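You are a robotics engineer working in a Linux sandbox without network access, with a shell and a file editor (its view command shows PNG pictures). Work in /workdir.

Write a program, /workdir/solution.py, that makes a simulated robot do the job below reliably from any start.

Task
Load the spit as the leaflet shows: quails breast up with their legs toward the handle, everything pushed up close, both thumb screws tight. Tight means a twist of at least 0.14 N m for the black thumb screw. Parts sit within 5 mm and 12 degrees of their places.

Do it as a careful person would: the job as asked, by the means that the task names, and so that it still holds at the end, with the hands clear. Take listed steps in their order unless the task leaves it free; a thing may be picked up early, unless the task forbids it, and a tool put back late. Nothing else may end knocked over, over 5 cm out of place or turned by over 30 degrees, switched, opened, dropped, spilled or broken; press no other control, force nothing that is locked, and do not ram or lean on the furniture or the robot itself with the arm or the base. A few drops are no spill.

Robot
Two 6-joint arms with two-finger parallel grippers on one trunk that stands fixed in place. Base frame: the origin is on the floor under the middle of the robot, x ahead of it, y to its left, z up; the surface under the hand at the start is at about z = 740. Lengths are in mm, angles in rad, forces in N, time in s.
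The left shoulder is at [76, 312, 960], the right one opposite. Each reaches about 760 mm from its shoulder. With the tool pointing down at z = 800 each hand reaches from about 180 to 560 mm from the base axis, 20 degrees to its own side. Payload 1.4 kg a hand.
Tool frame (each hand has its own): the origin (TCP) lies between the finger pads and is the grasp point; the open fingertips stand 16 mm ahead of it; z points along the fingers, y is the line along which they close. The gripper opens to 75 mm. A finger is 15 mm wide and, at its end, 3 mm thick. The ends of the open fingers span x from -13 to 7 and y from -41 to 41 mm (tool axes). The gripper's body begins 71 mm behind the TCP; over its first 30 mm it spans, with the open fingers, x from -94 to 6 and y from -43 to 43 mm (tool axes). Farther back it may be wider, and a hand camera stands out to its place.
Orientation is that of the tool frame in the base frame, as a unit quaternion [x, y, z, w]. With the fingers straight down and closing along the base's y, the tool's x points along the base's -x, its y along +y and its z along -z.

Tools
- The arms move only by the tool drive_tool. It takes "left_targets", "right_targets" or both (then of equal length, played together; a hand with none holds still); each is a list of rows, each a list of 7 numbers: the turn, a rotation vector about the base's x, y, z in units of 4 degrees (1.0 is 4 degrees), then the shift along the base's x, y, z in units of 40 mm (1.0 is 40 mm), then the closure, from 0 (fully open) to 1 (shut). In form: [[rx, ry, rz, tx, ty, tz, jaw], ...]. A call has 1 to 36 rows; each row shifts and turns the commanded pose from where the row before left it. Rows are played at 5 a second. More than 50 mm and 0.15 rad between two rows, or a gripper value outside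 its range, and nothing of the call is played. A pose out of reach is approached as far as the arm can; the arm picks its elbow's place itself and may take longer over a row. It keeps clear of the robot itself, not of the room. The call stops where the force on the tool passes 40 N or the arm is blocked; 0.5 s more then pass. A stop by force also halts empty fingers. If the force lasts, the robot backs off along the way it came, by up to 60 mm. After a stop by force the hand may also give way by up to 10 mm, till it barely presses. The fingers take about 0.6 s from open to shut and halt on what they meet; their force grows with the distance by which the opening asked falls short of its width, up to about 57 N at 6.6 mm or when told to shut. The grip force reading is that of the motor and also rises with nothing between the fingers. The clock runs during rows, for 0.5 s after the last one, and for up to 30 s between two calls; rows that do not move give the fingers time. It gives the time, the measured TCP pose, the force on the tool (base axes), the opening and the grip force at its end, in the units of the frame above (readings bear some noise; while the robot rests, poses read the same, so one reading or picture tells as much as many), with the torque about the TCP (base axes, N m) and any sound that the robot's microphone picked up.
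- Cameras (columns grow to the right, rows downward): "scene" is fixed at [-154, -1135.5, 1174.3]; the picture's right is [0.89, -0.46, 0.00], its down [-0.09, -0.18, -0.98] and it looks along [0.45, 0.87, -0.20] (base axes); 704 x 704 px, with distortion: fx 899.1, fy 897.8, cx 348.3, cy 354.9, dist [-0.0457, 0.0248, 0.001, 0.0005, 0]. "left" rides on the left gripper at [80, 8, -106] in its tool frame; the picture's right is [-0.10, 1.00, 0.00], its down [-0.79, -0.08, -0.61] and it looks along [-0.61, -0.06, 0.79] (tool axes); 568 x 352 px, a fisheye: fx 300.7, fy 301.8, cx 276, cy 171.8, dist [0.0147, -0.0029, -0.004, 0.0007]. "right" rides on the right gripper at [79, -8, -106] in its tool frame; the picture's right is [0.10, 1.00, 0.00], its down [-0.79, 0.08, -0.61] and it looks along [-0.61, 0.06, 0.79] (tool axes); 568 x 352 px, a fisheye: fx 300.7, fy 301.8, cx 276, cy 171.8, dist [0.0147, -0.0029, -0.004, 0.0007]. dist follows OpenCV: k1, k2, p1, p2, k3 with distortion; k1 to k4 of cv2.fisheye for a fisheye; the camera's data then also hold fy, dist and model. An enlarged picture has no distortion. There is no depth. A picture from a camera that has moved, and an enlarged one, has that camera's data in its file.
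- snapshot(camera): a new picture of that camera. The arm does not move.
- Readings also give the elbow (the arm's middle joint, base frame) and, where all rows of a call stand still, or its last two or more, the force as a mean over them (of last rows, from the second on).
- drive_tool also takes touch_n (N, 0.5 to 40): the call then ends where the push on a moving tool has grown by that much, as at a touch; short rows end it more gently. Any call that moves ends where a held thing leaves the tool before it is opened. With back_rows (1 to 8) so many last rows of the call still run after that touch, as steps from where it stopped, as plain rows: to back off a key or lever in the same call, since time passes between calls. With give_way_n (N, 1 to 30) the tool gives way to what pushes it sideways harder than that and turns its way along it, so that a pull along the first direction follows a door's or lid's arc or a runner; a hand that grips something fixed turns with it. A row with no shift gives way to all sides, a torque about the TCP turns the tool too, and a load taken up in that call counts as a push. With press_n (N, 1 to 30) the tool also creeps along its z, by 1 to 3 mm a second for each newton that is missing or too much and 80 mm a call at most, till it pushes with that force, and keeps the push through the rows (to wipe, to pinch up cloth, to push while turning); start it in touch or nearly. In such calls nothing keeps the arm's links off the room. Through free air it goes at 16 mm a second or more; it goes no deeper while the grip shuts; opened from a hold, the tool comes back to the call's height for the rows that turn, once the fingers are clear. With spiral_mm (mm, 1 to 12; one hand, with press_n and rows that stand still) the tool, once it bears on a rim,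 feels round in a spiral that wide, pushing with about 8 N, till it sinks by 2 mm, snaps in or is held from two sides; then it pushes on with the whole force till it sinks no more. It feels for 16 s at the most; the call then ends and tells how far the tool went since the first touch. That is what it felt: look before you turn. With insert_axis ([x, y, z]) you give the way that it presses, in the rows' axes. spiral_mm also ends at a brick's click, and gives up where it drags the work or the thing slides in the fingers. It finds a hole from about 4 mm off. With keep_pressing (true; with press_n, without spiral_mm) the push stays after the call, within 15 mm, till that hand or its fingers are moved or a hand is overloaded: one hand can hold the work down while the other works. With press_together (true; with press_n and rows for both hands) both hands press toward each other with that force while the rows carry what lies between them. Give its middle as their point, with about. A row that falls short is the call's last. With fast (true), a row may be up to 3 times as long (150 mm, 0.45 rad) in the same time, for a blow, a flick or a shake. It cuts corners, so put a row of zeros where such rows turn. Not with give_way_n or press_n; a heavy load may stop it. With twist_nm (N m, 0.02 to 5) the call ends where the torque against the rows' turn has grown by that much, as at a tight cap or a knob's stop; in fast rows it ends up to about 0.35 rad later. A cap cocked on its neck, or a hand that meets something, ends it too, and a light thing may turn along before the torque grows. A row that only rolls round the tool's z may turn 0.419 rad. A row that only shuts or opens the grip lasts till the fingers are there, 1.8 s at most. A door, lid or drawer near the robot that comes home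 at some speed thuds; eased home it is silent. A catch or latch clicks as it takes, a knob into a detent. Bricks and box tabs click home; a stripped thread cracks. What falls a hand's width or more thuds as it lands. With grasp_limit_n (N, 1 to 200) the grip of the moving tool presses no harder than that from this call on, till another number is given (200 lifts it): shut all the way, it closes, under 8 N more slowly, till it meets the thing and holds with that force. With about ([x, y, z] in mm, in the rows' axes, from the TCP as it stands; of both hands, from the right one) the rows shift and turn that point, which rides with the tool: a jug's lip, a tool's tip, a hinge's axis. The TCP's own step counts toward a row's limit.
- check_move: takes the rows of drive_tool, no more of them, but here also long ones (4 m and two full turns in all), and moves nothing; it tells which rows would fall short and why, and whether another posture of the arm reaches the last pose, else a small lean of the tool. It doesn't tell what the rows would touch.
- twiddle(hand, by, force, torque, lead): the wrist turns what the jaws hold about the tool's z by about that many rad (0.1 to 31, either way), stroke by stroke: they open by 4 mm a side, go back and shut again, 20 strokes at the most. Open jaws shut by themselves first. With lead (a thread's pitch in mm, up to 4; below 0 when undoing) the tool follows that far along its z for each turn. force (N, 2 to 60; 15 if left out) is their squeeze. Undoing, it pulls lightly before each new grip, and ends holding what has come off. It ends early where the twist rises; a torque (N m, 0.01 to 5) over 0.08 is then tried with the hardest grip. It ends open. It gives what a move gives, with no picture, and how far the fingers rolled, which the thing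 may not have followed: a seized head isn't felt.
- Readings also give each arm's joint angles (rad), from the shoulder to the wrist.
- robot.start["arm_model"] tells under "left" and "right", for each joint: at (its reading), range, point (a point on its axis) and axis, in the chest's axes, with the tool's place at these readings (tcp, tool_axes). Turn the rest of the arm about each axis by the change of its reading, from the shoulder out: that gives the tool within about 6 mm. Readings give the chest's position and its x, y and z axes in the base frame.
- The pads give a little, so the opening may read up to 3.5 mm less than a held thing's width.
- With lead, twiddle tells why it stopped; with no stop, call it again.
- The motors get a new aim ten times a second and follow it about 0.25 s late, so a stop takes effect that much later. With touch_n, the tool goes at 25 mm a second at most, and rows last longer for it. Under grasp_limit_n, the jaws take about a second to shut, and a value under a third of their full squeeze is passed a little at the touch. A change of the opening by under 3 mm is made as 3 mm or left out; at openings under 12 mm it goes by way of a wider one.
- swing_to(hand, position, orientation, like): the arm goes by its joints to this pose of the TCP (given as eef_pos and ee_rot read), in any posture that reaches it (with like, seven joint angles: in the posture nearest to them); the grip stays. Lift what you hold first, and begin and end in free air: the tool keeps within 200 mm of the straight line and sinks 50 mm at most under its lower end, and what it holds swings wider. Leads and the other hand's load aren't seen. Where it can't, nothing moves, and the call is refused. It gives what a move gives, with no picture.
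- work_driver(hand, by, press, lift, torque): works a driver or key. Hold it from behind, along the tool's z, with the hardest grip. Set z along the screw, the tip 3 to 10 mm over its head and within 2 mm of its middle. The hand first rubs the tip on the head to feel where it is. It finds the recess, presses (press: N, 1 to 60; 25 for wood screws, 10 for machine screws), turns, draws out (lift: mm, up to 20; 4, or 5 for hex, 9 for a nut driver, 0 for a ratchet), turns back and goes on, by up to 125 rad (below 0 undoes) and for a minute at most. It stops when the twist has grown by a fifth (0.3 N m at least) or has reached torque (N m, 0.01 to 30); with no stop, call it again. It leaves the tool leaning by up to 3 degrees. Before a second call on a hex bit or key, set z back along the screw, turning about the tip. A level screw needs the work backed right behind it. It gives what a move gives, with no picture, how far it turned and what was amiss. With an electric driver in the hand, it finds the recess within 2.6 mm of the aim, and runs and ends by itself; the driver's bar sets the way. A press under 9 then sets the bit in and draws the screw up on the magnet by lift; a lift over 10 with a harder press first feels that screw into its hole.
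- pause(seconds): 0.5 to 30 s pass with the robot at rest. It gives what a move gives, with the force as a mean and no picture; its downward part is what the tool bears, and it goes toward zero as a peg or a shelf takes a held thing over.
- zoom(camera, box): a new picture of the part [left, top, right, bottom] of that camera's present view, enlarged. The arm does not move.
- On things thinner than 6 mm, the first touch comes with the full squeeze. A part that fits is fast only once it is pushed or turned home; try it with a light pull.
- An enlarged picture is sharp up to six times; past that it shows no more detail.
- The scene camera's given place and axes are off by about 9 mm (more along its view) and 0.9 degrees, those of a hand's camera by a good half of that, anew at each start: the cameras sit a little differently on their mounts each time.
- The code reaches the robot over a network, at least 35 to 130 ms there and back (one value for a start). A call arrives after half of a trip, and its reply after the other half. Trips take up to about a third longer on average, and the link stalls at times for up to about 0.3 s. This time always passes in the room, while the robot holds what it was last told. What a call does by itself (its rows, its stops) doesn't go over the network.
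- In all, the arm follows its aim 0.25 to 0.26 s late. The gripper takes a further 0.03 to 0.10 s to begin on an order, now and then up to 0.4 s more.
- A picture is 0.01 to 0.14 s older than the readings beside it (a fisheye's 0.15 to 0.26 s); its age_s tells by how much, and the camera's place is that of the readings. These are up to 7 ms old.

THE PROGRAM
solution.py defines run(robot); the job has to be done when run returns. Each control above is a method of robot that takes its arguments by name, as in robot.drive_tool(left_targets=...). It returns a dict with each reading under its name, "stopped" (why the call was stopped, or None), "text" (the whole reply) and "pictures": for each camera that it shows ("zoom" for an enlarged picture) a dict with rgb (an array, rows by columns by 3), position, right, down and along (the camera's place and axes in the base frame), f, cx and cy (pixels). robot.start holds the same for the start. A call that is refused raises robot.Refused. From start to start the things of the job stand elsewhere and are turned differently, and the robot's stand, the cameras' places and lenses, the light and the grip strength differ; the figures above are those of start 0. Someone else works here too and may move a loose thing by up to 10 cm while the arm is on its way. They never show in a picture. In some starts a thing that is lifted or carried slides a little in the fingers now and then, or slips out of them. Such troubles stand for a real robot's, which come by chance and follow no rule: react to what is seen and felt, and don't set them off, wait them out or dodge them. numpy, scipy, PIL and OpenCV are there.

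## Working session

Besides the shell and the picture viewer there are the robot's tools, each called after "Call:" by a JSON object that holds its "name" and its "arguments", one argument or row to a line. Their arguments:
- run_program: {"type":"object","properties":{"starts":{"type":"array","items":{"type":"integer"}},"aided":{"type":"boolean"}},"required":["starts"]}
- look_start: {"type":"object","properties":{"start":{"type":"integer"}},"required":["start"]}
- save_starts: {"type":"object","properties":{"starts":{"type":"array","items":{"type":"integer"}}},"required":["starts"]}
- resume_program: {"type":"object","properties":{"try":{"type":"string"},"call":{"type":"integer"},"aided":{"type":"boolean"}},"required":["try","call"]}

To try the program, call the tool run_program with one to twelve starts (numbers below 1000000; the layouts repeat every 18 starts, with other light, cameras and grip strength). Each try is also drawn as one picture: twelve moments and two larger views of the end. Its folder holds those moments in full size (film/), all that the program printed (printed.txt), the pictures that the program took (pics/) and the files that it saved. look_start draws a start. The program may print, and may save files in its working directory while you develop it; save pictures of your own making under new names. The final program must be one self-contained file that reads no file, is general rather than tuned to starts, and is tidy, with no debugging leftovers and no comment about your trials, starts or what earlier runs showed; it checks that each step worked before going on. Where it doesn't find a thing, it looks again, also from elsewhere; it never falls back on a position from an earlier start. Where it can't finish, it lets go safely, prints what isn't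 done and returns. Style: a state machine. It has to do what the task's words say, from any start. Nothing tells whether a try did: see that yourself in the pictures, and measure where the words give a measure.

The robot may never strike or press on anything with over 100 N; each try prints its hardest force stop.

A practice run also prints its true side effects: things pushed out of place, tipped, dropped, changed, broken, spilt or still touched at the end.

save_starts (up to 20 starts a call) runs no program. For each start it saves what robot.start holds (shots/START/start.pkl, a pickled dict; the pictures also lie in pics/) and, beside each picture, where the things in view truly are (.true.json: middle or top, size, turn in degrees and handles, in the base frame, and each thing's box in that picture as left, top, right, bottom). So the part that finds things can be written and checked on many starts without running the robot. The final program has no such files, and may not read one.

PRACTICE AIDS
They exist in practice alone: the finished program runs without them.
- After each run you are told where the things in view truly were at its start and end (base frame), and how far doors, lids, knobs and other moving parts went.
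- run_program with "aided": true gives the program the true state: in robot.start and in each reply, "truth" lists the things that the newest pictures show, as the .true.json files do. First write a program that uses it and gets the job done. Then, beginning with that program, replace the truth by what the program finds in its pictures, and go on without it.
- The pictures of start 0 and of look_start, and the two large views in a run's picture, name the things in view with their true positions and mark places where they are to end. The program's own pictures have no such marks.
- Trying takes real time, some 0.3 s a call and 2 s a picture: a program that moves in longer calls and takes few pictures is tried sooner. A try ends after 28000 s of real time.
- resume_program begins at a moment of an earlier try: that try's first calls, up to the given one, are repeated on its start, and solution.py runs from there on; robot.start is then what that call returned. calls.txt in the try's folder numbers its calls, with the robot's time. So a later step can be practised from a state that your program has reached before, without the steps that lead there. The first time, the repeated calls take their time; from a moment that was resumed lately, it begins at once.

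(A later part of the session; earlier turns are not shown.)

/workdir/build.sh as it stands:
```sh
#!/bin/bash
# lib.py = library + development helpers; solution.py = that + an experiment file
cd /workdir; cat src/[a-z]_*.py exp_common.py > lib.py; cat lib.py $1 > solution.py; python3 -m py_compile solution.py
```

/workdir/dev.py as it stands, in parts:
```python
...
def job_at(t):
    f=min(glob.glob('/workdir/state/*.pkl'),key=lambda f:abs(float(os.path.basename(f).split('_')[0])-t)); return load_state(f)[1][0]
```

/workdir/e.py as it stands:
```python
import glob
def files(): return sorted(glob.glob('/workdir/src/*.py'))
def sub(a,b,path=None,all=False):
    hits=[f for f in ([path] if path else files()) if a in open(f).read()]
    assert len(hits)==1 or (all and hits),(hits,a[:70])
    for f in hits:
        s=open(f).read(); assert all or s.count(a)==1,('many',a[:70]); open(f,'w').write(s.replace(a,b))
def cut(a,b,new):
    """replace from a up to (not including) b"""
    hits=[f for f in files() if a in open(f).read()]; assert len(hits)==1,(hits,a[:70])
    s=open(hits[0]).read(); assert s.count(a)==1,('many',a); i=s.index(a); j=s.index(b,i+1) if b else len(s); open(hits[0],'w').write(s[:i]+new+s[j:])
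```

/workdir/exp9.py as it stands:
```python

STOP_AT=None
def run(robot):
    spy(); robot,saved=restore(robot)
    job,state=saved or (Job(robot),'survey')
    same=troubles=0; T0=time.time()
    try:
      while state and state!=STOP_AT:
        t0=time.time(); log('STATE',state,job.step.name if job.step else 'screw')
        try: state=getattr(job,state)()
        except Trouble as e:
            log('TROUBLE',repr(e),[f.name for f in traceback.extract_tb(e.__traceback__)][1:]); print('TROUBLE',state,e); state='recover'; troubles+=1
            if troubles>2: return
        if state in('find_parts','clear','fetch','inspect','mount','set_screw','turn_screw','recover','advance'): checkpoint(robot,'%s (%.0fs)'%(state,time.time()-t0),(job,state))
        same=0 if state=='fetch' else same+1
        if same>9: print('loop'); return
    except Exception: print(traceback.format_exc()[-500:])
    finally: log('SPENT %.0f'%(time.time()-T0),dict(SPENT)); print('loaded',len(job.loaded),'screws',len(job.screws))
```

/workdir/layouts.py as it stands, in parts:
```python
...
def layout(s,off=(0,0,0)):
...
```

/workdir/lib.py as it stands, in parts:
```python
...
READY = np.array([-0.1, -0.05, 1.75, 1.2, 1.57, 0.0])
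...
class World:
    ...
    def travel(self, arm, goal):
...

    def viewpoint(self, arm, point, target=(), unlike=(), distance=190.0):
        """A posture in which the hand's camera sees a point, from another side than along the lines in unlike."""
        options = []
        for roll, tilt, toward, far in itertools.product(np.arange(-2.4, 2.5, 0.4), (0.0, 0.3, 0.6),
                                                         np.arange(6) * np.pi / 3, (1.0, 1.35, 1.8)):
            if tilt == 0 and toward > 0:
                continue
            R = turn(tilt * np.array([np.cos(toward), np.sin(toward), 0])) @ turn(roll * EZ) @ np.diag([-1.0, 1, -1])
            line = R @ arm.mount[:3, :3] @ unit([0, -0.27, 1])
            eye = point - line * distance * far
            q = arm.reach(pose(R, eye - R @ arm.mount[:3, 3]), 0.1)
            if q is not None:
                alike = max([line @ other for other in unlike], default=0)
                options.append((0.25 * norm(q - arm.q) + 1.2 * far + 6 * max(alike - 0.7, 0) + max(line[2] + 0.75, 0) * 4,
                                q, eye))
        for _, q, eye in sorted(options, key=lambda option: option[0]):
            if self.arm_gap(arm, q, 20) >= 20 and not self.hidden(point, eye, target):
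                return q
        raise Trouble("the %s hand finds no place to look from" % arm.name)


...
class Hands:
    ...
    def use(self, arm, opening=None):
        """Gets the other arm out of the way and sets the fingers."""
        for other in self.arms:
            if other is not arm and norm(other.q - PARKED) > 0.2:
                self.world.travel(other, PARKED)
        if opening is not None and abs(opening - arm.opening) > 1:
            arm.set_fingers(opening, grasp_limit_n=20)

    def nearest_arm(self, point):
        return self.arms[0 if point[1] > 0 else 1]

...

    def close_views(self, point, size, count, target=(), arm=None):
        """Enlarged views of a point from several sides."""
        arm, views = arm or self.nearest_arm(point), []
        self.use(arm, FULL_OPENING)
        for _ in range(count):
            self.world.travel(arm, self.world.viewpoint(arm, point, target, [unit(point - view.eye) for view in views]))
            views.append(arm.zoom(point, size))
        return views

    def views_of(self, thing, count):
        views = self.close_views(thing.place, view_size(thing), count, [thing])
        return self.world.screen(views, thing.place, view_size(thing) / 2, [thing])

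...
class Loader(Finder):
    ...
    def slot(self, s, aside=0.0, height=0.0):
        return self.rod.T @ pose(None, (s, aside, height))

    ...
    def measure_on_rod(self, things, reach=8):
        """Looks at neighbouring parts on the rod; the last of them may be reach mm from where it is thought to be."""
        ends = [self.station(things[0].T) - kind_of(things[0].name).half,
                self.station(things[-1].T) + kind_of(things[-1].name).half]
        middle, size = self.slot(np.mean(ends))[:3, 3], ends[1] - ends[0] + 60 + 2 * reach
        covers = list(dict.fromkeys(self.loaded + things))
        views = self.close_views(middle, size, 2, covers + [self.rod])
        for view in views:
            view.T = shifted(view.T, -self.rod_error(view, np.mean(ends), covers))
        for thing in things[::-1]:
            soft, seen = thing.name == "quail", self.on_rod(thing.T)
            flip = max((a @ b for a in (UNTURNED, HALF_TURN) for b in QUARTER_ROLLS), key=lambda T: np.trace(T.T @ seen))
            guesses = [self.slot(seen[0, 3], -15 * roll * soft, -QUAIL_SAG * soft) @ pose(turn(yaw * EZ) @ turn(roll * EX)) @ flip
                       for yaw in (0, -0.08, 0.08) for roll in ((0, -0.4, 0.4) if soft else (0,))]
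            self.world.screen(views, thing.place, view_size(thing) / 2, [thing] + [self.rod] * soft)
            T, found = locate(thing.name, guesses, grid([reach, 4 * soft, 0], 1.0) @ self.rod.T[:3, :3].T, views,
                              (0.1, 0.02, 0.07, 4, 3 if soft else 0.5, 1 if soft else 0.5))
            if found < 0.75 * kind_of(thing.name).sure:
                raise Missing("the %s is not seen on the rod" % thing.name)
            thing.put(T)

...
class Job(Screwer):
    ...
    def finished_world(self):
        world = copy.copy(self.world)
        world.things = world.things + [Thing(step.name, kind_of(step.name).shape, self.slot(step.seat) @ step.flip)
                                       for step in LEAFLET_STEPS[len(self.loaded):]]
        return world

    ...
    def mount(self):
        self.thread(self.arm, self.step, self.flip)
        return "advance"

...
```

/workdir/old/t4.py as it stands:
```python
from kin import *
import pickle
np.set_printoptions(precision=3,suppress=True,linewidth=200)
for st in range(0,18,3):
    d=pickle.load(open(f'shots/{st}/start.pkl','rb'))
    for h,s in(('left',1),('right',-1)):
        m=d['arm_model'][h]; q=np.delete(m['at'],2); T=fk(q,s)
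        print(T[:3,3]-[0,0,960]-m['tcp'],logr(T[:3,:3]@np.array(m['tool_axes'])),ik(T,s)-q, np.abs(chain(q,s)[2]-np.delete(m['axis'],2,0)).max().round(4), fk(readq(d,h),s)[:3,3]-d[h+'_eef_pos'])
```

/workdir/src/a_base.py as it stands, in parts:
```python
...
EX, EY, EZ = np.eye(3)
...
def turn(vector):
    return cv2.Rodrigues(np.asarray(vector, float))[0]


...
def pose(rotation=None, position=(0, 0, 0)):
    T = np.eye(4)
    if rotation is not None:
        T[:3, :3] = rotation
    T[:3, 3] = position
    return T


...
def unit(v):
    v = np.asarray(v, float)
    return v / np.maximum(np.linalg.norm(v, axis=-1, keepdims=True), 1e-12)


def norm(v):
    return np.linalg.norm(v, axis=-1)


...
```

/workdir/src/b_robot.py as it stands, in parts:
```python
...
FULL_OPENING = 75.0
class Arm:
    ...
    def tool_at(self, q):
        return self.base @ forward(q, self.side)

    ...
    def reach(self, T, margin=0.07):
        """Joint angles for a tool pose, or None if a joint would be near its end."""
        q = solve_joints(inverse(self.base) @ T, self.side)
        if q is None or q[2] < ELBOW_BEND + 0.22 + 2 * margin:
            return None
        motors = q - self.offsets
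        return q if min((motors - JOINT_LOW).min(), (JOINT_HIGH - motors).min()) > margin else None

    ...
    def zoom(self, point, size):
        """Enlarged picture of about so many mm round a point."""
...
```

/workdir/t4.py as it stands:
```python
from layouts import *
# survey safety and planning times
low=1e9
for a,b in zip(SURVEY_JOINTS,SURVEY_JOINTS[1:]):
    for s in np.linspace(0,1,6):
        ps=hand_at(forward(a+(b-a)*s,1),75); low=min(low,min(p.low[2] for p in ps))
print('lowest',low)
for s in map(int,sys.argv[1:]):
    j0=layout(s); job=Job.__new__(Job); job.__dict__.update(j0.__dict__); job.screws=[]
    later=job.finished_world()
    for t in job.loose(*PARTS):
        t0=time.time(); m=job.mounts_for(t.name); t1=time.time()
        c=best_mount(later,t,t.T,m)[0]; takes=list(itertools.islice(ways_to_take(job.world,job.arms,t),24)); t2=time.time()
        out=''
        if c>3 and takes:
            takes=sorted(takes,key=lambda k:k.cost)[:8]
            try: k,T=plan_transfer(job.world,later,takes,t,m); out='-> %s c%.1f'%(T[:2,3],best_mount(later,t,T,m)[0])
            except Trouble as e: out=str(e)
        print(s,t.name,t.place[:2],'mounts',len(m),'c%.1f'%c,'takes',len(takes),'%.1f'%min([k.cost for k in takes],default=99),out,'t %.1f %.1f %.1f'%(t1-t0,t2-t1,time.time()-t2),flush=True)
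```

```bash
cd /workdir && python3 - <<'E'
from e import *
cut("    def viewpoint(self","        for _, q, eye in sorted(options",'''    def viewpoint(self, arm, point, target=(), unlike=(), distance=190.0, wish=None):
        """A posture in which the hand's camera sees a point: about along wish, or else not along the lines in unlike."""
        options = []
        for roll, tilt, toward in itertools.product(np.arange(-2.4, 2.5, 0.4), (0.0, 0.3, 0.6, 0.9), np.arange(8) * np.pi / 4):
            R = turn(tilt * np.array([np.cos(toward), np.sin(toward), 0])) @ turn(roll * EZ) @ np.diag([-1.0, 1, -1])
            line = R @ arm.mount[:3, :3] @ unit([0, -0.27, 1])
            if wish is None:
                cost = 6 * max([line @ other - 0.7 for other in unlike] + [0]) + 4 * max(line[2] + 0.75, 0)
            else:
                cost = 3 * norm(line - wish)
            for far in (1.0, 1.35, 1.8) if cost < 2.5 and (tilt or not toward) else ():
                eye = point - line * distance * far
                q = arm.reach(pose(R, eye - R @ arm.mount[:3, 3]), 0.1)
                if q is not None:
                    options.append((cost + 0.25 * norm(q - arm.q) + 1.2 * far, q, eye))
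''')
cut("    def close_views(self","    def views_of",'''    def close_views(self, point, size, count, target=(), arm=None, wishes=None):
        """Enlarged views of a point from several sides."""
        arm, views = arm or self.nearest_arm(point), []
        self.use(arm, FULL_OPENING)
        for wish in wishes or [None] * count:
            lines = [unit(point - view.eye) for view in views]
            self.world.travel(arm, self.world.viewpoint(arm, point, target, lines, wish=wish))
            views.append(arm.zoom(point, size))
        return views

''')
sub("self.close_views(middle, size, 2, covers + [self.rod])","self.close_views(middle, size, 2, covers + [self.rod], wishes=[unit(self.rod.T[:3, 1] - 1.1 * EZ), -EZ])")
E
cat > t9.py <<'E'
from layouts import *
import copy
for s in (7,12,9,4):
    j0=layout(s); job=Job.__new__(Job); job.__dict__.update(j0.__dict__); job.screws=[]
    job.world=job.finished_world()
    for a in job.arms: a.mount=job_at(1118.4).arms[0].mount if s==7 else M; M=a.mount; a.q=READY
    for st in (12,93,201,309,400):
        P=job.slot(st)[:3,3]; a=job.nearest_arm(P); out=[]
        for w in (unit(job.rod.T[:3,1]-1.1*EZ),-EZ):
            t0=time.time(); q=job.world.viewpoint(a,P,job.world.things[-12:],wish=w); eye=(a.tool_at(q)@a.mount)[:3,3]; out.append('%s %.0f %.1fs'%(unit(P-eye).round(2)*10,norm(P-eye),time.time()-t0))
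        print(s,st,a.name,out)
E
./build.sh exp9.py; python3 t9.py; (python3 t4.py 0 1 2 3 4 5 6 7 8 > o1.txt 2>&1 &) ; python3 t4.py 9 10 11 12 13 14 15 16 17 > o2.txt 2>&1; sleep 20; cat o1.txt o2.txt | grep -E "takes 0|mounts 0|no place|Error|c8.0|cinf *t" | cut -c1-150; grep -c -- '->' o1.txt o2.txt
```

```text
7 12 left ['[ 6.4 -0.3 -7.7] 256 0.1s', '[-0.4 -1.  -9.9] 190 0.1s']
7 93 left ['[ 6.4 -0.3 -7.7] 190 0.1s', '[  0.2   1.  -10. ] 190 0.1s']
7 201 left ['[ 6.4 -0.3 -7.7] 190 0.1s', '[  0.2   1.  -10. ] 190 0.1s']
7 309 left ['[ 6.6 -1.1 -7.5] 190 0.1s', '[  0.2   1.  -10. ] 190 0.1s']
7 400 right ['[ 6.4 -0.3 -7.7] 190 0.1s', '[-0.4 -1.  -9.9] 190 0.1s']
12 12 left ['[ 5.5 -0.4 -8.3] 190 0.1s', '[ 0.1 -1.3 -9.9] 190 0.1s']
12 93 left ['[ 6.7  1.9 -7.2] 190 0.1s', '[ 0.7  1.6 -9.8] 190 0.1s']
12 201 left ['[ 6.6 -1.1 -7.5] 190 0.1s', '[ 4.2 -0.1 -9.1] 190 0.1s']
12 309 left ['[ 6.6 -1.1 -7.5] 190 0.1s', '[ 2.7 -2.4 -9.3] 190 0.1s']
12 400 right ['[ 6.2  0.7 -7.8] 190 0.1s', '[ 3.6  0.2 -9.3] 190 0.1s']
9 12 left ['[ 6.4 -0.3 -7.7] 256 0.1s', '[  0.2   1.  -10. ] 190 0.1s']
9 93 left ['[ 6.2  1.2 -7.7] 190 0.1s', '[  0.2   1.  -10. ] 190 0.1s']
9 201 right ['[ 6.4 -0.3 -7.7] 190 0.1s', '[-0.4 -1.  -9.9] 190 0.1s']
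9 309 right ['[ 6.4 -0.3 -7.7] 190 0.1s', '[-0.4 -1.  -9.9] 190 0.1s']
9 400 right ['[ 6.4 -0.3 -7.7] 190 0.1s', '[-0.4 -1.  -9.9] 190 0.1s']
4 12 left ['[ 6.4 -0.3 -7.7] 256 0.1s', '[  0.2   1.  -10. ] 190 0.1s']
4 93 left ['[ 6.4 -0.3 -7.7] 190 0.1s', '[  0.2   1.  -10. ] 190 0.1s']
4 201 left ['[ 6.4 -0.3 -7.7] 190 0.1s', '[  0.2   1.  -10. ] 190 0.1s']
4 309 left ['[ 6.4 -0.3 -7.7] 190 0.1s', '[  0.2   1.  -10. ] 190 0.1s']
4 400 right ['[ 6.4 -0.3 -7.7] 190 0.1s', '[ 1.1 -0.8 -9.9] 190 0.1s']
0 bearing [511. 169.] mounts 48 cinf takes 8 2.5 -> [ 470. -165.] c0.3 t 0.0 0.9 0.1
0 end fork [468.1 509.1] mounts 6 cinf takes 8 0.8 -> [470. -95.] c0.3 t 0.0 0.1 0.3
0 double fork [498. 107.] mounts 24 cinf takes 8 1.7 -> [ 470. -165.] c0.3 t 0.0 0.6 0.1
0 double fork [611. 239.] mounts 24 cinf takes 8 1.0 -> [470. -95.] c0.3 t 0.0 0.5 0.3
0 screw [392.9 171.9] mounts 60 cinf takes 8 0.4 -> [365. 150.] c1.3 t 0.2 0.1 0.2
0 screw [397.  570.4] mounts 60 cinf takes 8 0.4 -> [435. 220.] c0.9 t 0.2 0.1 0.3
1 bearing [350. 442.] mounts 48 cinf takes 8 0.2 -> [365. -25.] c0.3 t 0.0 0.1 2.8
1 end fork [314.2 338.6] mounts 6 cinf takes 8 0.4 -> [330. -25.] c0.3 t 0.0 0.1 2.4
1 end fork [426.3 351. ] mounts 6 cinf takes 8 1.0 -> [330. -25.] c0.3 t 0.0 0.4 2.9
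1 double fork [453. 172.] mounts 24 cinf takes 8 2.0 -> [ 470. -270.] c0.5 t 0.0 1.2 2.8
1 handle [ 591. -343.] mounts 68 cinf takes 8 0.7 -> [ 470. -235.] c0.6 t 0.0 0.2 1.6
1 screw [264.8 212.2] mounts 84 cinf takes 8 1.5 -> [330.  10.] c1.9 t 0.3 0.5 0.8
2 bearing [452. 380.] mounts 48 cinf takes 8 0.2 -> [505.  10.] c0.3 t 0.0 0.1 2.2
2 end fork [689.7 433.8] mounts 6 cinf takes 8 2.2 -> [ 505. -130.] c0.3 t 0.0 1.8 0.2
2 double fork [542. 157.] mounts 24 cinf takes 8 1.1 -> [ 505. -165.] c0.3 t 0.0 0.3 0.2
2 handle [ 592. -299.] mounts 32 cinf takes 8 0.8 -> [ 400. -410.] cinf t 0.0 0.1 3.9
2 screw [481.5 230.5] mounts 48 cinf takes 8 0.7 -> [400. 185.] c0.9 t 0.2 0.1 0.1
3 end fork [569.2 187.9] mounts 6 cinf takes 2 4.0 -> [365. -25.] c0.3 t 0.0 3.5 0.9
3 double fork [638.  38.] mounts 24 cinf takes 8 3.5 -> [ 470. -165.] c0.3 t 0.0 3.3 0.2
3 screw [616.8 367.5] mounts 72 cinf takes 8 1.8 -> [365. 150.] c1.0 t 0.2 1.0 0.2
3 screw [494.6 155.3] mounts 72 cinf takes 8 2.0 -> [365. 150.] c1.0 t 0.3 0.6 0.1
4 bearing [522. 335.] mounts 96 cinf takes 8 0.8 -> [330. -25.] c0.3 t 0.0 1.4 0.1
4 end fork [591.7 412.5] mounts 12 cinf takes 8 1.4 -> [330. -25.] c0.5 t 0.0 0.2 0.1
4 double fork [541. 231.] mounts 40 cinf takes 8 0.6 -> [330. -60.] c0.4 t 0.0 0.2 0.1
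4 quail [451. -35.] mounts 12 cinf takes 8 3.0 -> [330. -60.] c0.6 t 0.0 1.7 0.2
4 screw [419.7 191.9] mounts 60 cinf takes 8 1.2 -> [400. 150.] c0.9 t 0.4 0.4 0.1
4 screw [310.3 366.3] mounts 60 cinf takes 8 0.4 -> [365. 115.] c1.0 t 0.4 0.2 0.3
5 bearing [366. 430.] mounts 56 cinf takes 8 0.2 -> [435. -25.] c0.4 t 0.0 0.1 2.0
5 double fork [ 552. -114.] mounts 28 cinf takes 8 3.6 -> [ 470. -165.] c0.7 t 0.0 4.6 0.2
5 screw [639.4 154.9] mounts 72 cinf takes 8 3.4 -> [400. 115.] c0.9 t 0.3 1.2 0.1
6 bearing [408. 223.] mounts 64 cinf takes 8 0.5 -> [400. -60.] c0.3 t 0.0 0.2 0.1
6 end fork [562.8 387.5] mounts 8 cinf takes 8 1.4 -> [400. -25.] c0.3 t 0.0 0.4 0.3
6 end fork [347.3 247.6] mounts 8 cinf takes 8 0.6 -> [400. -25.] c0.3 t 0.0 0.2 0.3
6 double fork [468. -19.] mounts 28 cinf takes 8 2.0 -> [400. -25.] c0.3 t 0.0 2.1 1.2
6 handle [ 430. -166.] mounts 56 cinf takes 8 0.5 -> [ 400. -130.] c0.1 t 0.0 0.2 0.0
6 screw [456.6  81.7] mounts 60 cinf takes 8 1.1 -> [295. 185.] c1.2 t 0.5 0.5 2.5
6 screw [381.1 404.8] mounts 60 cinf takes 8 0.4 -> [400. 150.] c1.3 t 0.5 0.2 0.1
7 end fork [451.8 371.3] mounts 8 cinf takes 8 0.9 -> [400.  45.] c0.3 t 0.0 0.3 1.0
7 end fork [385.2 232. ] mounts 8 cinf takes 8 0.4 -> [400.  45.] c0.3 t 0.0 0.2 1.1
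7 double fork [468. 145.] mounts 28 cinf takes 8 1.1 -> [400.  45.] c0.3 t 0.0 0.3 2.5
7 double fork [480. 255.] mounts 28 cinf takes 8 1.0 -> [400.  45.] c0.3 t 0.0 0.5 2.5
7 screw [450.9 454.8] mounts 60 cinf takes 8 0.6 -> [365.  80.] c0.9 t 0.4 0.3 0.4
8 end fork [479. 115.] mounts 6 cinf takes 8 1.0 -> [470.  10.] c0.5 t 0.0 0.4 2.1
8 double fork [463. 439.] mounts 24 cinf takes 8 0.8 -> [470.  10.] c0.5 t 0.0 0.4 2.7
8 double fork [534. 233.] mounts 24 cinf takes 8 2.9 -> [470.  10.] c0.5 t 0.0 3.5 3.1
8 handle [518. -45.] mounts 48 cinf takes 8 2.0 -> [ 470. -200.] c0.5 t 0.0 1.6 1.6
8 screw [405.5 358.5] mounts 60 cinf takes 8 0.7 -> [400. 185.] c1.3 t 0.4 0.2 0.2
8 screw [423.6 296.6] mounts 60 cinf takes 8 0.5 -> [400. 185.] c1.3 t 0.3 0.1 0.2
9 end fork [ 494.8 -168.5] mounts 6 cinf takes 8 1.1 -> [ 435. -130.] c0.3 t 0.0 0.4 0.3
9 double fork [583.  13.] mounts 24 cinf takes 1 5.1 -> [ 365. -130.] c0.3 t 0.0 5.8 0.1
9 handle [ 626. -556.] mounts 48 cinf takes 8 1.3 -> [ 400. -130.] c0.3 t 0.0 0.2 0.0
9 screw [415.5 244.7] mounts 84 cinf takes 8 0.6 -> [365.  10.] c0.9 t 0.3 0.1 0.0
9 screw [492.9 203. ] mounts 84 cinf takes 8 2.4 -> [400. -95.] c1.0 t 0.2 0.6 0.5
10 end fork [615.1 138.6] mounts 6 cinf takes 8 1.3 -> [400.  10.] c0.4 t 0.0 0.3 1.3
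10 end fork [448.  162.4] mounts 6 cinf takes 8 0.8 -> [435. -25.] c0.3 t 0.0 0.3 0.7
10 double fork [636. 327.] mounts 24 cinf takes 8 1.9 -> [435. -25.] c0.3 t 0.0 0.5 1.1
10 double fork [ 592. -192.] mounts 24 cinf takes 8 2.4 -> [435. -25.] c0.3 t 0.0 0.7 0.7
10 handle [476.  68.] mounts 56 cinf takes 8 0.5 -> [470. -25.] c0.6 t 0.0 0.2 1.1
10 screw [592.1 219. ] mounts 72 cinf takes 3 3.0 -> [400. 255.] c1.4 t 0.4 1.7 0.9
10 screw [364.6 112.8] mounts 72 cinf takes 8 0.4 -> [400. 115.] c0.9 t 0.4 0.1 0.0
11 bearing [441. 413.] mounts 48 cinf takes 8 0.2 -> [365.  10.] c0.3 t 0.0 0.1 3.4
11 end fork [449.7  47.7] mounts 6 cinf takes 8 0.8 -> [400.  10.] c0.3 t 0.0 0.1 1.0
11 end fork [599.8 493. ] mounts 6 cinf takes 8 1.1 -> [470. -60.] c0.9 t 0.0 0.2 0.4
11 double fork [631. 108.] mounts 24 cinf takes 8 2.3 -> [505.  10.] c1.6 t 0.0 0.5 3.1
11 double fork [552. 243.] mounts 24 cinf takes 8 3.7 -> [400. 115.] c0.3 t 0.0 4.9 7.0
11 screw [395.2 179.5] mounts 60 cinf takes 8 0.5 -> [400. 150.] c0.8 t 0.3 0.1 0.1
11 screw [346.2  68.3] mounts 60 cinf takes 8 0.4 -> [400. 115.] c1.0 t 0.2 0.1 0.0
12 end fork [500.9 514. ] mounts 4 cinf takes 8 0.6 -> [435. 185.] c1.3 t 0.0 0.2 1.1
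12 end fork [525.8 295.9] mounts 4 cinf takes 8 0.7 -> [435. 185.] c1.3 t 0.0 0.1 1.1
12 double fork [519. 404.] mounts 16 cinf takes 8 0.5 -> [435. 185.] c1.3 t 0.0 0.2 1.7
12 double fork [609.   7.] mounts 16 cinf takes 8 3.0 -> [ 575. -130.] c1.0 t 0.0 0.6 0.3
12 quail [455. -22.] mounts 25 cinf takes 8 0.5 -> [ 435. -410.] c1.8 t 0.0 0.1 0.3
12 screw [440.2 494.9] mounts 48 cinf takes 8 1.5 -> [435. 150.] c0.9 t 0.1 0.1 0.1
12 screw [458.5 102.2] mounts 48 cinf takes 8 0.7 -> [435. 150.] c1.2 t 0.2 0.1 0.0
13 bearing [421. 322.] mounts 32 cinf takes 8 0.2 -> [540. 115.] c1.2 t 0.0 0.1 5.0
13 end fork [552.6 464.5] mounts 4 cinf takes 8 1.5 -> [540.  10.] c0.5 t 0.0 0.4 0.7
13 end fork [434.4 510.8] mounts 4 cinf takes 8 0.3 -> [540.  80.] c0.7 t 0.0 0.1 2.2
13 double fork [471. 243.] mounts 16 cinf takes 8 0.4 -> [540.  10.] c0.5 t 0.0 0.2 2.5
13 double fork [625. 145.] mounts 16 cinf takes 0 99.0  t 0.0 5.5 0.0
13 handle [ 429. -375.] mounts 36 cinf takes 8 0.4 -> [ 400. -375.] cinf t 0.0 0.2 4.3
13 screw [333.7 509.7] mounts 48 cinf takes 8 0.3 -> [540. 290.] c1.6 t 0.3 0.1 2.0
14 end fork [519.  469.5] mounts 6 cinf takes 8 0.7 -> [400. -60.] c0.3 t 0.0 0.2 0.2
14 end fork [631.2  11.5] mounts 6 cinf takes 0 99.0  t 0.0 3.6 0.0
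14 double fork [635. 104.] mounts 24 cinf takes 1 6.0 -> [400. -60.] c0.3 t 0.0 5.0 0.3
14 handle [ 696. -381.] mounts 32 cinf takes 8 2.8 -> [540. -95.] cinf t 0.0 2.1 3.6
14 screw [504.6 204.8] mounts 48 cinf takes 8 0.9 -> [400. 185.] c0.8 t 0.3 0.3 0.1
15 end fork [564.8  86.4] mounts 10 cinf takes 8 1.1 -> [400. -60.] c0.3 t 0.0 0.3 0.0
15 end fork [449.5 115.8] mounts 10 cinf takes 8 1.2 -> [400. -60.] c0.3 t 0.0 0.5 0.1
15 double fork [390. 478.] mounts 32 cinf takes 8 0.6 -> [ 400. -130.] c0.3 t 0.0 0.3 0.1
15 screw [320.9 348.5] mounts 60 cinf takes 8 1.5 -> [400. 185.] c0.9 t 0.4 0.3 0.4
15 screw [566.5 184.7] mounts 60 cinf takes 8 0.5 -> [365. 150.] c1.5 t 0.4 0.2 0.1
16 bearing [425. 405.] mounts 56 cinf takes 8 0.3 -> [ 365. -165.] c0.3 t 0.0 0.2 0.1
16 end fork [349.8 468.7] mounts 7 cinf takes 8 0.4 -> [ 365. -130.] c0.4 t 0.0 0.2 0.1
16 end fork [486.8 457.2] mounts 7 cinf takes 8 0.7 -> [ 365. -130.] c0.4 t 0.0 0.3 0.1
16 double fork [581. 174.] mounts 28 cinf takes 2 3.6 -> [ 365. -165.] c0.3 t 0.0 6.3 0.1
16 double fork [585. -15.] mounts 28 cinf takes 2 5.7 -> [ 365. -165.] c0.3 t 0.0 5.9 0.1
16 screw [511.6 381.2] mounts 60 cinf takes 8 2.0 -> [365. 185.] c1.0 t 0.3 2.2 0.2
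16 screw [432.5 151.6] mounts 60 cinf takes 8 0.5 -> [400. 150.] c0.9 t 0.3 0.1 0.1
17 bearing [509. 253.] mounts 48 cinf takes 8 1.2 -> [400. -60.] c0.3 t 0.0 0.2 0.2
17 end fork [575.  322.8] mounts 6 cinf takes 8 1.4 -> [400. -60.] c0.3 t 0.0 0.7 0.2
17 end fork [606.2  -3.1] mounts 6 cinf takes 0 99.0  t 0.0 3.5 0.0
17 double fork [673.  79.] mounts 24 cinf takes 3 3.5 -> [400. -60.] c0.3 t 0.0 3.8 0.2
17 handle [ 634. -146.] mounts 32 cinf takes 0 99.0  t 0.0 2.1 0.0
17 screw [417.4 366. ] mounts 60 cinf takes 8 0.4 -> [400. 115.] c1.0 t 0.3 0.1 0.1
o1.txt:48
o2.txt:52
```

```bash
cd /workdir && ls && wc -l src/*.py && cat build.sh && cat exp_common.py && cat exp9.py
```

```text
__pycache__
build.sh
dev.py
e.py
exp5.py
exp6.py
exp7.py
exp8.py
exp9.py
exp_common.py
layouts.py
lib.py
mont.py
o1.txt
o2.txt
old
pics
q1.py
q2.py
q3.py
q4.py
q5.py
q6.py
q7.py
runs
screw_dev.py
shots
show_truth.py
skills_dev.py
solution.py
src
start0
state
surveys
t1.py
t2.py
t3.py
t4.py
t5.py
t5m.py
t6.py
t7.py
t8.py
t9.py
v
   171 src/a_base.py
   367 src/b_robot.py
   153 src/c_calib.py
   162 src/d_shapes.py
   138 src/e_fit.py
   135 src/f_world.py
   137 src/g_parts.py
   111 src/h_plans.py
   123 src/i_hands.py
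   268 src/j_scan.py
   260 src/k_rod.py
   130 src/l_screws.py
   261 src/m_job.py
  2416 total
#!/bin/bash
# lib.py = library + development helpers; solution.py = that + an experiment file
cd /workdir; cat src/[a-z]_*.py exp_common.py > lib.py; cat lib.py $1 > solution.py; python3 -m py_compile solution.py

import pickle,time,os,sys,glob,traceback
np.set_printoptions(precision=1,suppress=True,linewidth=220,formatter={'float_kind':lambda x:'%.1f'%x})
def flat(p,yaw): return pose(turn([0,0,yaw]),p)
def show(T): return '%s x%s z%s'%(T[:3,3],np.round(T[:3,0]*57.3,1),np.round(T[:3,2]*57.3,1))
def dif(A,B):
    d=difference(A,B); return 'r%s d%s'%(d[:3]*57.3,d[3:])
def overlay(v,items=()):
    im=v.rgb[...,::-1].copy()
    for shape,T in items:
        for a in edges_in_view(shape,T,v)[1]: cv2.circle(im,tuple(int(x) for x in a*8),8,(0,0,255),-1,cv2.LINE_AA,3)
    return im
def pic(name,v,items=()): cv2.imwrite(name+'.png',overlay(v,items))
def montage(ims,n=3,size=400,name='m.png'):
    m=[cv2.resize(cv2.imread(i) if isinstance(i,str) else i if isinstance(i,np.ndarray) else i.rgb[...,::-1],(size,size)) for i in ims]; m+=[m[0]*0]*(-len(m)%n)
    cv2.imwrite(name,np.vstack([np.hstack(m[i:i+n]) for i in range(0,len(m),n)]))
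SPENT=collections.defaultdict(lambda:np.zeros(3)); LOG=[]; ROBOT=[None]
def log(*a):
    r=ROBOT[0]
    with open('log.txt','a') as f: print('%4d'%(r.calls if r else 0),*a,file=f)
class Proxy:
    def __init__(s,r,calls=0): s.r=r; s.calls=calls; s.start=r.start; s.Refused=r.Refused; s.last=s.read=r.start; s.truth=r.start.get('truth',[]); ROBOT[0]=s
    def __getattr__(s,n):
        f=getattr(s.r,n)
        def g(**k):
            s.calls+=1; t0=time.time(); before=s.last.get('time',0); s.last=f(**k); SPENT[n]+=np.array([1,time.time()-t0,s.last.get('time',before)-before])
            if 'left_width' in s.last: s.read=s.last
            if s.last.get('truth'): s.truth=s.last['truth']
            odd={a:b for a,b in s.last.items() if (a=='stopped' and b) or 'reach' in a or 'sound' in a or 'hear' in a}
            if odd: log('!!',n,str(odd)[:250])
            return s.last
        return g
def save(path,obj):
    class P(pickle.Pickler):
        def persistent_id(s,o):
            if isinstance(o,Proxy): return 'robot'
            if isinstance(o,type) and globals().get(o.__name__) is o: return o.__name__
            if isinstance(o,Shape):
                for k,v in globals().items():
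                    if v is o: return k
    with open(path,'wb') as f: P(f,2).dump(obj)
def load_state(path,robot=None):
    class U(pickle.Unpickler):
        def persistent_load(s,p): return robot if p=='robot' else globals()[p]
    return U(open(path,'rb')).load()
def key_of(r): return '%.1f_%d'%(r['time'],round(sum(r['left_joint angles'])*1e3+sum(r['right_joint angles'])*1e3))
def checkpoint(robot,name,state):
    r=robot.pause(seconds=.5); save('/workdir/state/%s.pkl'%key_of(r),(robot.calls,state)); log('CHECK',name,'call',robot.calls,'t',r['time'])
def restore(robot):
    p=Proxy(robot)
    if robot.start['time']<1: return p,None
    path='/workdir/state/%s.pkl'%key_of(robot.start)
    if not os.path.exists(path):
        path=min(glob.glob('/workdir/state/*.pkl'),key=lambda f:abs(float(os.path.basename(f).split('_')[0])-robot.start['time'])+.1*abs(int(f[:-4].split('_')[1])-int(key_of(robot.start).split('_')[1]))); print('nearest',path,key_of(robot.start))
    p.calls,state=load_state(path,p); return p,state
TRUE_NAME={'bearing':'bearing','end fork':'end fork','double fork':'double','quail':'raw quail','handle':'handle','screw':'black'}
def true_near(name,P):
    c=[t for t in ROBOT[0].truth if TRUE_NAME.get(name,name) in t['name']] if ROBOT[0] else []
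    if not c: return ''
    t=min(c,key=lambda t:norm(np.array(t['centre'])-P)); return 'TRUE %s y%d t%d'%([int(x) for x in t['centre']],t['yaw'],t['tilt'])
def spy():
    G=globals()
    def wrap(owner,name,after):
        f=owner[name] if isinstance(owner,dict) else getattr(owner,name)
        def g(*a,**k):
            t0=time.time(); r=f(*a,**k); after(r,time.time()-t0,*a,**k); return r
        owner.__setitem__(name,g) if isinstance(owner,dict) else setattr(owner,name,g)
    def located(r,dt,name,guesses,shifts,views,spread):
        T,f=r; who=sys._getframe(2).f_code.co_name
        if who not in('fit_at_spot','take_stock') or (len(guesses)<9 and f>.35 and len(views)<4): log(' ',who,name,'%.2f'%f,T[:3,3],'y%.1f'%np.degrees(np.arctan2(T[1,0],T[0,0])),dif(inverse(guesses[len(guesses)//2*(who=='fit_at_spot')])@T,np.eye(4)),true_near(name,T[:3,3]))
        if len(views)>3: return
        thin=[copy.copy(v) for v in views]
        for v in thin: v.rgb=None; v.blind=np.packbits(v.blind)
        if hasattr(views[0],'call') and (who!='fit_at_spot' or len(guesses)<9): save('f%04d_%s_%s.pkl'%(ROBOT[0].calls,who,name[:2]),dict(name=name,guesses=guesses,shifts=shifts.astype(np.float32),views=thin,spread=spread,T=T,f=f,truth=true_near(name,T[:3,3])))
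        if who=='fit_at_spot' and (len(guesses)>9 or f<.4): return
        cv2.imwrite('f%04d_%s.jpg'%(ROBOT[0].calls,who),np.hstack([cv2.resize(overlay(v,[(kind_of(name).shape,T)]),(400,400)) for v in views[:3]]))
    wrap(G,'locate',located)
    wrap(Arm,'_view',lambda v,dt,*a:setattr(v,'call',ROBOT[0].calls))
    wrap(Arm,'slide',lambda r,dt,arm,start,d,dist,limit,*a:log('  slide',arm.name,'%.1f/%.1f'%(r,dist),dif(arm.tool,shifted(start,r*d)),arm.width))
    wrap(Loader,'rod_error',lambda r,dt,*a:log('  rod_error',r))
    wrap(Loader,'best_reach',lambda r,dt,j,thing,o,s,goal:log('  best_reach',r[0].name,show(r[1].T),'from %.0f to %.0f goal %.0f'%(s,r[2],goal),'%.1fs'%dt))
    wrap(G,'plan_transfer',lambda r,dt,*a:log('  transfer',r[0].arm.name,'c%.1f'%r[0].cost,show(r[0].grip.T),'to',show(r[1]),'%.1fs'%dt))
    wrap(Hands,'take',lambda r,dt,j,arm,thing,o:log('  took',arm.name,thing.name,arm.width,show(o.T)))
    wrap(G,'best_mount',lambda r,dt,*a:log('  best_mount %.1f'%r[0],a[1].name,a[1].place) if sys._getframe(2).f_code.co_name in('fetch','clear') else 0)
    wrap(Finder,'identify',lambda r,dt,j,spot,names,vs:log('  identify',len(vs),spot[:2],len(names),'%.2f %.2f'%r[:2],r[2].name,r[2].place) if r[0]>.4 or len(vs)==3 else 0)
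    wrap(Finder,'measure_rod',lambda r,dt,j:log('  rod',show(j.rod.T),j.length))
    wrap(Loader,'measure_on_rod',lambda r,dt,j,t,*a:log('  on rod',t.name,show(r)))
    wrap(Screwer,'measure_screw',lambda r,dt,j,t,f:log('  sunk %.1f'%r,show(t.T),show(f.T)))
    wrap(Screwer,'best_swing',lambda r,dt,*a:log('  swing',r[0].name,show(r[1].T),r[2:],'%.1fs'%dt))
    wrap(Screwer,'best_azimuth',lambda r,dt,*a:log('  azimuth',r) if sys._getframe(2).f_code.co_name=='insert' else 0)
View.__setstate__=lambda s,d:s.__dict__.update({k:v for k,v in d.items() if k not in('_slopes','maps')})

STOP_AT=None
def run(robot):
    spy(); robot,saved=restore(robot)
    job,state=saved or (Job(robot),'survey')
    same=troubles=0; T0=time.time()
    try:
      while state and state!=STOP_AT:
        t0=time.time(); log('STATE',state,job.step.name if job.step else 'screw')
        try: state=getattr(job,state)()
        except Trouble as e:
            log('TROUBLE',repr(e),[f.name for f in traceback.extract_tb(e.__traceback__)][1:]); print('TROUBLE',state,e); state='recover'; troubles+=1
            if troubles>2: return
        if state in('find_parts','clear','fetch','inspect','mount','set_screw','turn_screw','recover','advance'): checkpoint(robot,'%s (%.0fs)'%(state,time.time()-t0),(job,state))
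        same=0 if state=='fetch' else same+1
        if same>9: print('loop'); return
    except Exception: print(traceback.format_exc()[-500:])
    finally: log('SPENT %.0f'%(time.time()-T0),dict(SPENT)); print('loaded',len(job.loaded),'screws',len(job.screws))
```

```bash
cd /workdir && cat src/m_job.py
```

```text
# ---------------------------------------------------------------------------
# The job as a state machine: each state is a method that returns the next state
# ---------------------------------------------------------------------------
class Job(Screwer):
    def __init__(self, robot):
        super().__init__(robot)
        self.views = self.part = self.arm = self.flip = None
        self.robot, self.screws, self.counts = robot, [], collections.Counter()

    @property
    def step(self):
        return LEAFLET_STEPS[len(self.loaded)] if len(self.loaded) < len(LEAFLET_STEPS) else None

    @property
    def fork(self):
        """The end fork that gets the next screw."""
        return [thing for thing in self.loaded if thing.name == "end fork"][len(self.screws)]

    def loose(self, *names):
        return [thing for thing in self.world.named(*names) if thing not in self.loaded + self.screws]

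    def finished_world(self):
        world = copy.copy(self.world)
        world.things = world.things + [Thing(step.name, kind_of(step.name).shape, self.slot(step.seat) @ step.flip)
                                       for step in LEAFLET_STEPS[len(self.loaded):]]
        return world

    def mounts_for(self, name):
        """The grips for the next part of a kind."""
        if name == "screw":
            world = self.finished_world()
            forks = [thing for thing in world.named("end fork") if thing.low[2] > TABLE + 40]
            return self.screw_mounts(world, max(forks, key=lambda fork: fork.place[1] * (-1 if self.screws else 1)))
        return self.rod_mounts(next(step for step in LEAFLET_STEPS[len(self.loaded):] if step.name == name))

    def transfer(self, thing, mounts):
        """Lays a part where, and how, it can be taken for the spit."""
        takes = sorted(itertools.islice(ways_to_take(self.world, self.arms, thing), 24), key=lambda take: take.cost)[:8]
        if not takes:
            raise Trouble("no hand gets at the %s" % thing.name)
        take, T = plan_transfer(self.world, self.finished_world(), takes, thing, mounts)
        self.arm = take.arm
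        self.lift(take.arm, thing, take.grip)
        self.put_down(take.arm, T)

    def on_spit(self, T):
        """Whether the part at work, at T, is on the rod or, for a screw, in its boss."""
        if self.part.name == "screw":
            return self.step is None and norm(apply(T, (SCREW_REACH - 4) * EX) - apply(self.fork.T, BOSS_TOP * EZ)) < 3.5
        s, *aside = self.on_rod(T)[:3, 3]
        return norm(aside) < 16 and s < self.length - 8

    def free_hands(self):
        """Leaves what a hand holds on the spit, or lays it on the table, and draws the hand back."""
        for arm in self.arms:
            if not arm.in_step:
                arm.regain_aim()
            if arm.held and self.on_spit(arm.held_pose):
                self.let_go(arm, 12)
            elif arm.held:
                s, *aside = self.on_rod(arm.held_pose)[:3, 3]
                arm.withdraw(max(self.length + 70 - s, 1) * self.along if norm(aside) < 16 else 12 * EZ)
                takes = [Take(0, arm, Grip(arm.grasp, arm.width, 0, 11))]
                self.put_down(arm, plan_transfer(self.world, self.world, takes, arm.held, self.mounts_for(arm.held.name))[1])
            elif self.world.arm_gap(arm, arm.q) < 10:
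                arm.set_fingers(min(max(arm.opening, arm.width + 10), FULL_OPENING))
                arm.withdraw(-APPROACH * arm.tool[:3, 2])

    def set_level(self, quail):
        """Sets a loaded quail back on the middle of the rod."""
        self.arm = self.regrip(quail, LEAFLET_STEPS[self.loaded.index(quail)], UNTURNED)
        self.leave_on_rod(self.arm, UNTURNED, False)

    def count(self, what, limit):
        """Counts how often something is tried at the present step."""
        key = what, len(self.loaded), len(self.screws)
        self.counts[key] += 1
        if self.counts[key] > limit:
            raise Stuck("too many tries to " + what)
        return self.counts[key]

    def enter(self, state):
        """Runs one state and returns the next."""
        try:
            try:
                return getattr(self, state)()
            except (Trouble, self.robot.Refused) as trouble:
                print("Trouble in state %s: %s" % (state, trouble))
                if isinstance(trouble, Dropped):
                    self.upset.add(self.part.name)
                self.count("recover", 8)
                return "recover"
        except Stuck as reason:
            print("Giving up:", reason)
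            return "give_up"

    # -- states
    def survey(self):
        self.views = self.look_round()
        return "find_parts"

    def find_parts(self):
        self.take_stock(self.chart_table(self.views), trusting=True)
        self.views = None
        self.level()
        self.measure_rod()
        return "search" if self.lacking() else "clear"

    def search(self):
        self.look_again()
        if self.lacking():
            raise Missing("not found: " + ", ".join(self.lacking()))
        return "clear"

    def clear(self):
        """Moves the parts that the loaded spit would put out of reach."""
        later = self.finished_world()
        for thing in self.loose(*PARTS) if self.step else ():
            if thing.name != "bearing" and thing.gap(Thing("", ROD, shifted(self.rod.T, -60 * EZ)), 110.0) < 110:
                mounts = self.mounts_for(thing.name)
                takes = itertools.islice(ways_to_take(later, self.arms, thing), 12)
                if best_mount(later, thing, thing.T, mounts)[0] > 3 and not any(take.cost < 2.5 for take in takes):
                    self.part = thing
                    self.observe(thing)
                    self.transfer(thing, mounts)
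        return "fetch"

    def fetch(self):
        """Takes the next part with a grip that will do for the spit."""
        if len(self.screws) == 2:
            return "finish"
        name = self.step.name if self.step else "screw"
        mounts = self.mounts_for(name)
        if not mounts:
            raise Trouble("no hand can bring the %s to the spit" % name)
        self.part = part = min(self.loose(name), key=lambda thing: min(best_mount(self.world, thing, thing.T, mounts)[0], 5))
        for patience in (3.5, 4.5, np.inf, np.inf):
            self.observe(part)
            cost, mount = best_mount(self.world, part, part.T, mounts)
            if cost < patience:
                self.arm, self.flip = mount.arm, mount.flip
                self.lift(self.arm, part, mount.grip)
                self.check_hold(self.arm)
                return "mount" if self.step else "set_screw"
            self.transfer(part, mounts)
        raise Trouble("the %s does not come to lie within reach" % name)

    def mount(self):
        self.thread(self.arm, self.step, self.flip)
        return "advance"

    def advance(self):
        """Takes the held part as far along the rod as this hand can."""
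        step, arm = self.step, self.arm
        arrives = self.carry(arm, step, self.flip)
        if arrives and step.name == "quail":
            self.spike(arm, step)
        elif arrives and step.entry:
            self.stab(arm, step, self.flip)
        self.leave_on_rod(arm, self.flip, arrives)
        if step.name in ("quail", "handle"):
            return "inspect"
        return "change_hands" if step.entry and not arrives else "push"

    def change_hands(self):
        self.count("take the part along the rod", 7)
        self.arm = self.regrip(self.part, self.step, self.flip)
        return "advance"

    def push(self):
        self.push_home(self.part, self.step, self.flip, min(5 * self.count("push the part home", 6), 25))
        return "inspect"

    def inspect(self):
        """Looks where the part sits on the rod and decides what it still needs."""
        step, part = self.step, self.part
        before = self.loaded[-1:] if self.station(part.T) < step.seat + 50 else []
        self.measure_on_rod(before + [part])
        short = self.station(part.T) - step.seat
        if before:
            short -= self.station(before[0].T) - LEAFLET_STEPS[len(self.loaded) - 1].seat
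        if before and not self.sits_level(before[0]):
            self.count("level the quail", 4)
            self.set_level(before[0])
            return "inspect"
        if short < 1.7 + 0.6 * self.count("seat the part", 12) and self.sits_level(part):
            self.loaded.append(part)
            return "fetch" if self.step else "review"
        return "change_hands" if step.name == "quail" or (step.entry and short > 12) else "push"

    def review(self):
        """Before the screws lock the forks: do all the quails still sit level?"""
        for quail in self.loaded[6:1:-2]:
            self.measure_on_rod([quail], 4)
            while not self.sits_level(quail):
                self.count("level the quail", 6)
                self.set_level(quail)
                self.measure_on_rod([quail], 4)
        return "fetch"

    def set_screw(self):
        self.insert(self.arm, self.fork, self.flip)
        self.let_go(self.arm, 14)
        return "turn_screw"

    def turn_screw(self):
        self.measure_screw(self.part, self.fork)
        if not self.tighten(self.part, self.fork):
            raise Trouble("the screw does not get tight")
        if self.measure_screw(self.part, self.fork) < LEAD_IN + THREAD_TRAVEL - 1.5:
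            raise Trouble("the screw is not all the way in")
        self.screws.append(self.part)
        return "fetch"

    def recover(self):
        """After a trouble: frees the hands and finds out what has become of the part at work."""
        if self.rod is None or self.views:
            return "survey"
        self.free_hands()
        part = self.part
        if part not in self.loose(*PARTS):
            return "search" if self.lacking() else "review" if part in self.loaded[8:] else "clear"
        try:
            if not self.on_spit(part.T):
                part.put(shifted(part.T, min(TABLE + 15 - part.low[2], 0) * EZ))
                self.observe(part, 3)
                return "clear"
            if self.step:
                self.measure_on_rod([part], 30)
                return "inspect"
            self.measure_screw(part, self.fork)
            return "turn_screw"
        except Missing:
            self.world.things.remove(part)
            self.look_near(part.place)
            return "search" if self.lacking() else "clear"

    def give_up(self):
        for attempt in (self.free_hands, self.lower_and_open, self.finish):
            with contextlib.suppress(Trouble, self.robot.Refused):
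                attempt()
        left = [step.name for step in LEAFLET_STEPS[len(self.loaded):]] + ["thumb screw"] * (2 - len(self.screws))
        print("Not done:", ", ".join(left) or "drawing the hands back")

    def lower_and_open(self):
        for arm in self.arms:
            if arm.held:
                arm.slide(arm.tool, -EZ, arm.tool[2, 3] - TABLE, 2.0)
                self.let_go(arm, 12)

    def finish(self):
        for arm in self.arms:
            self.world.travel(arm, PARKED)


def run(robot):
    job, state = Job(robot), "survey"
    while state:
        state = job.enter(state)
```

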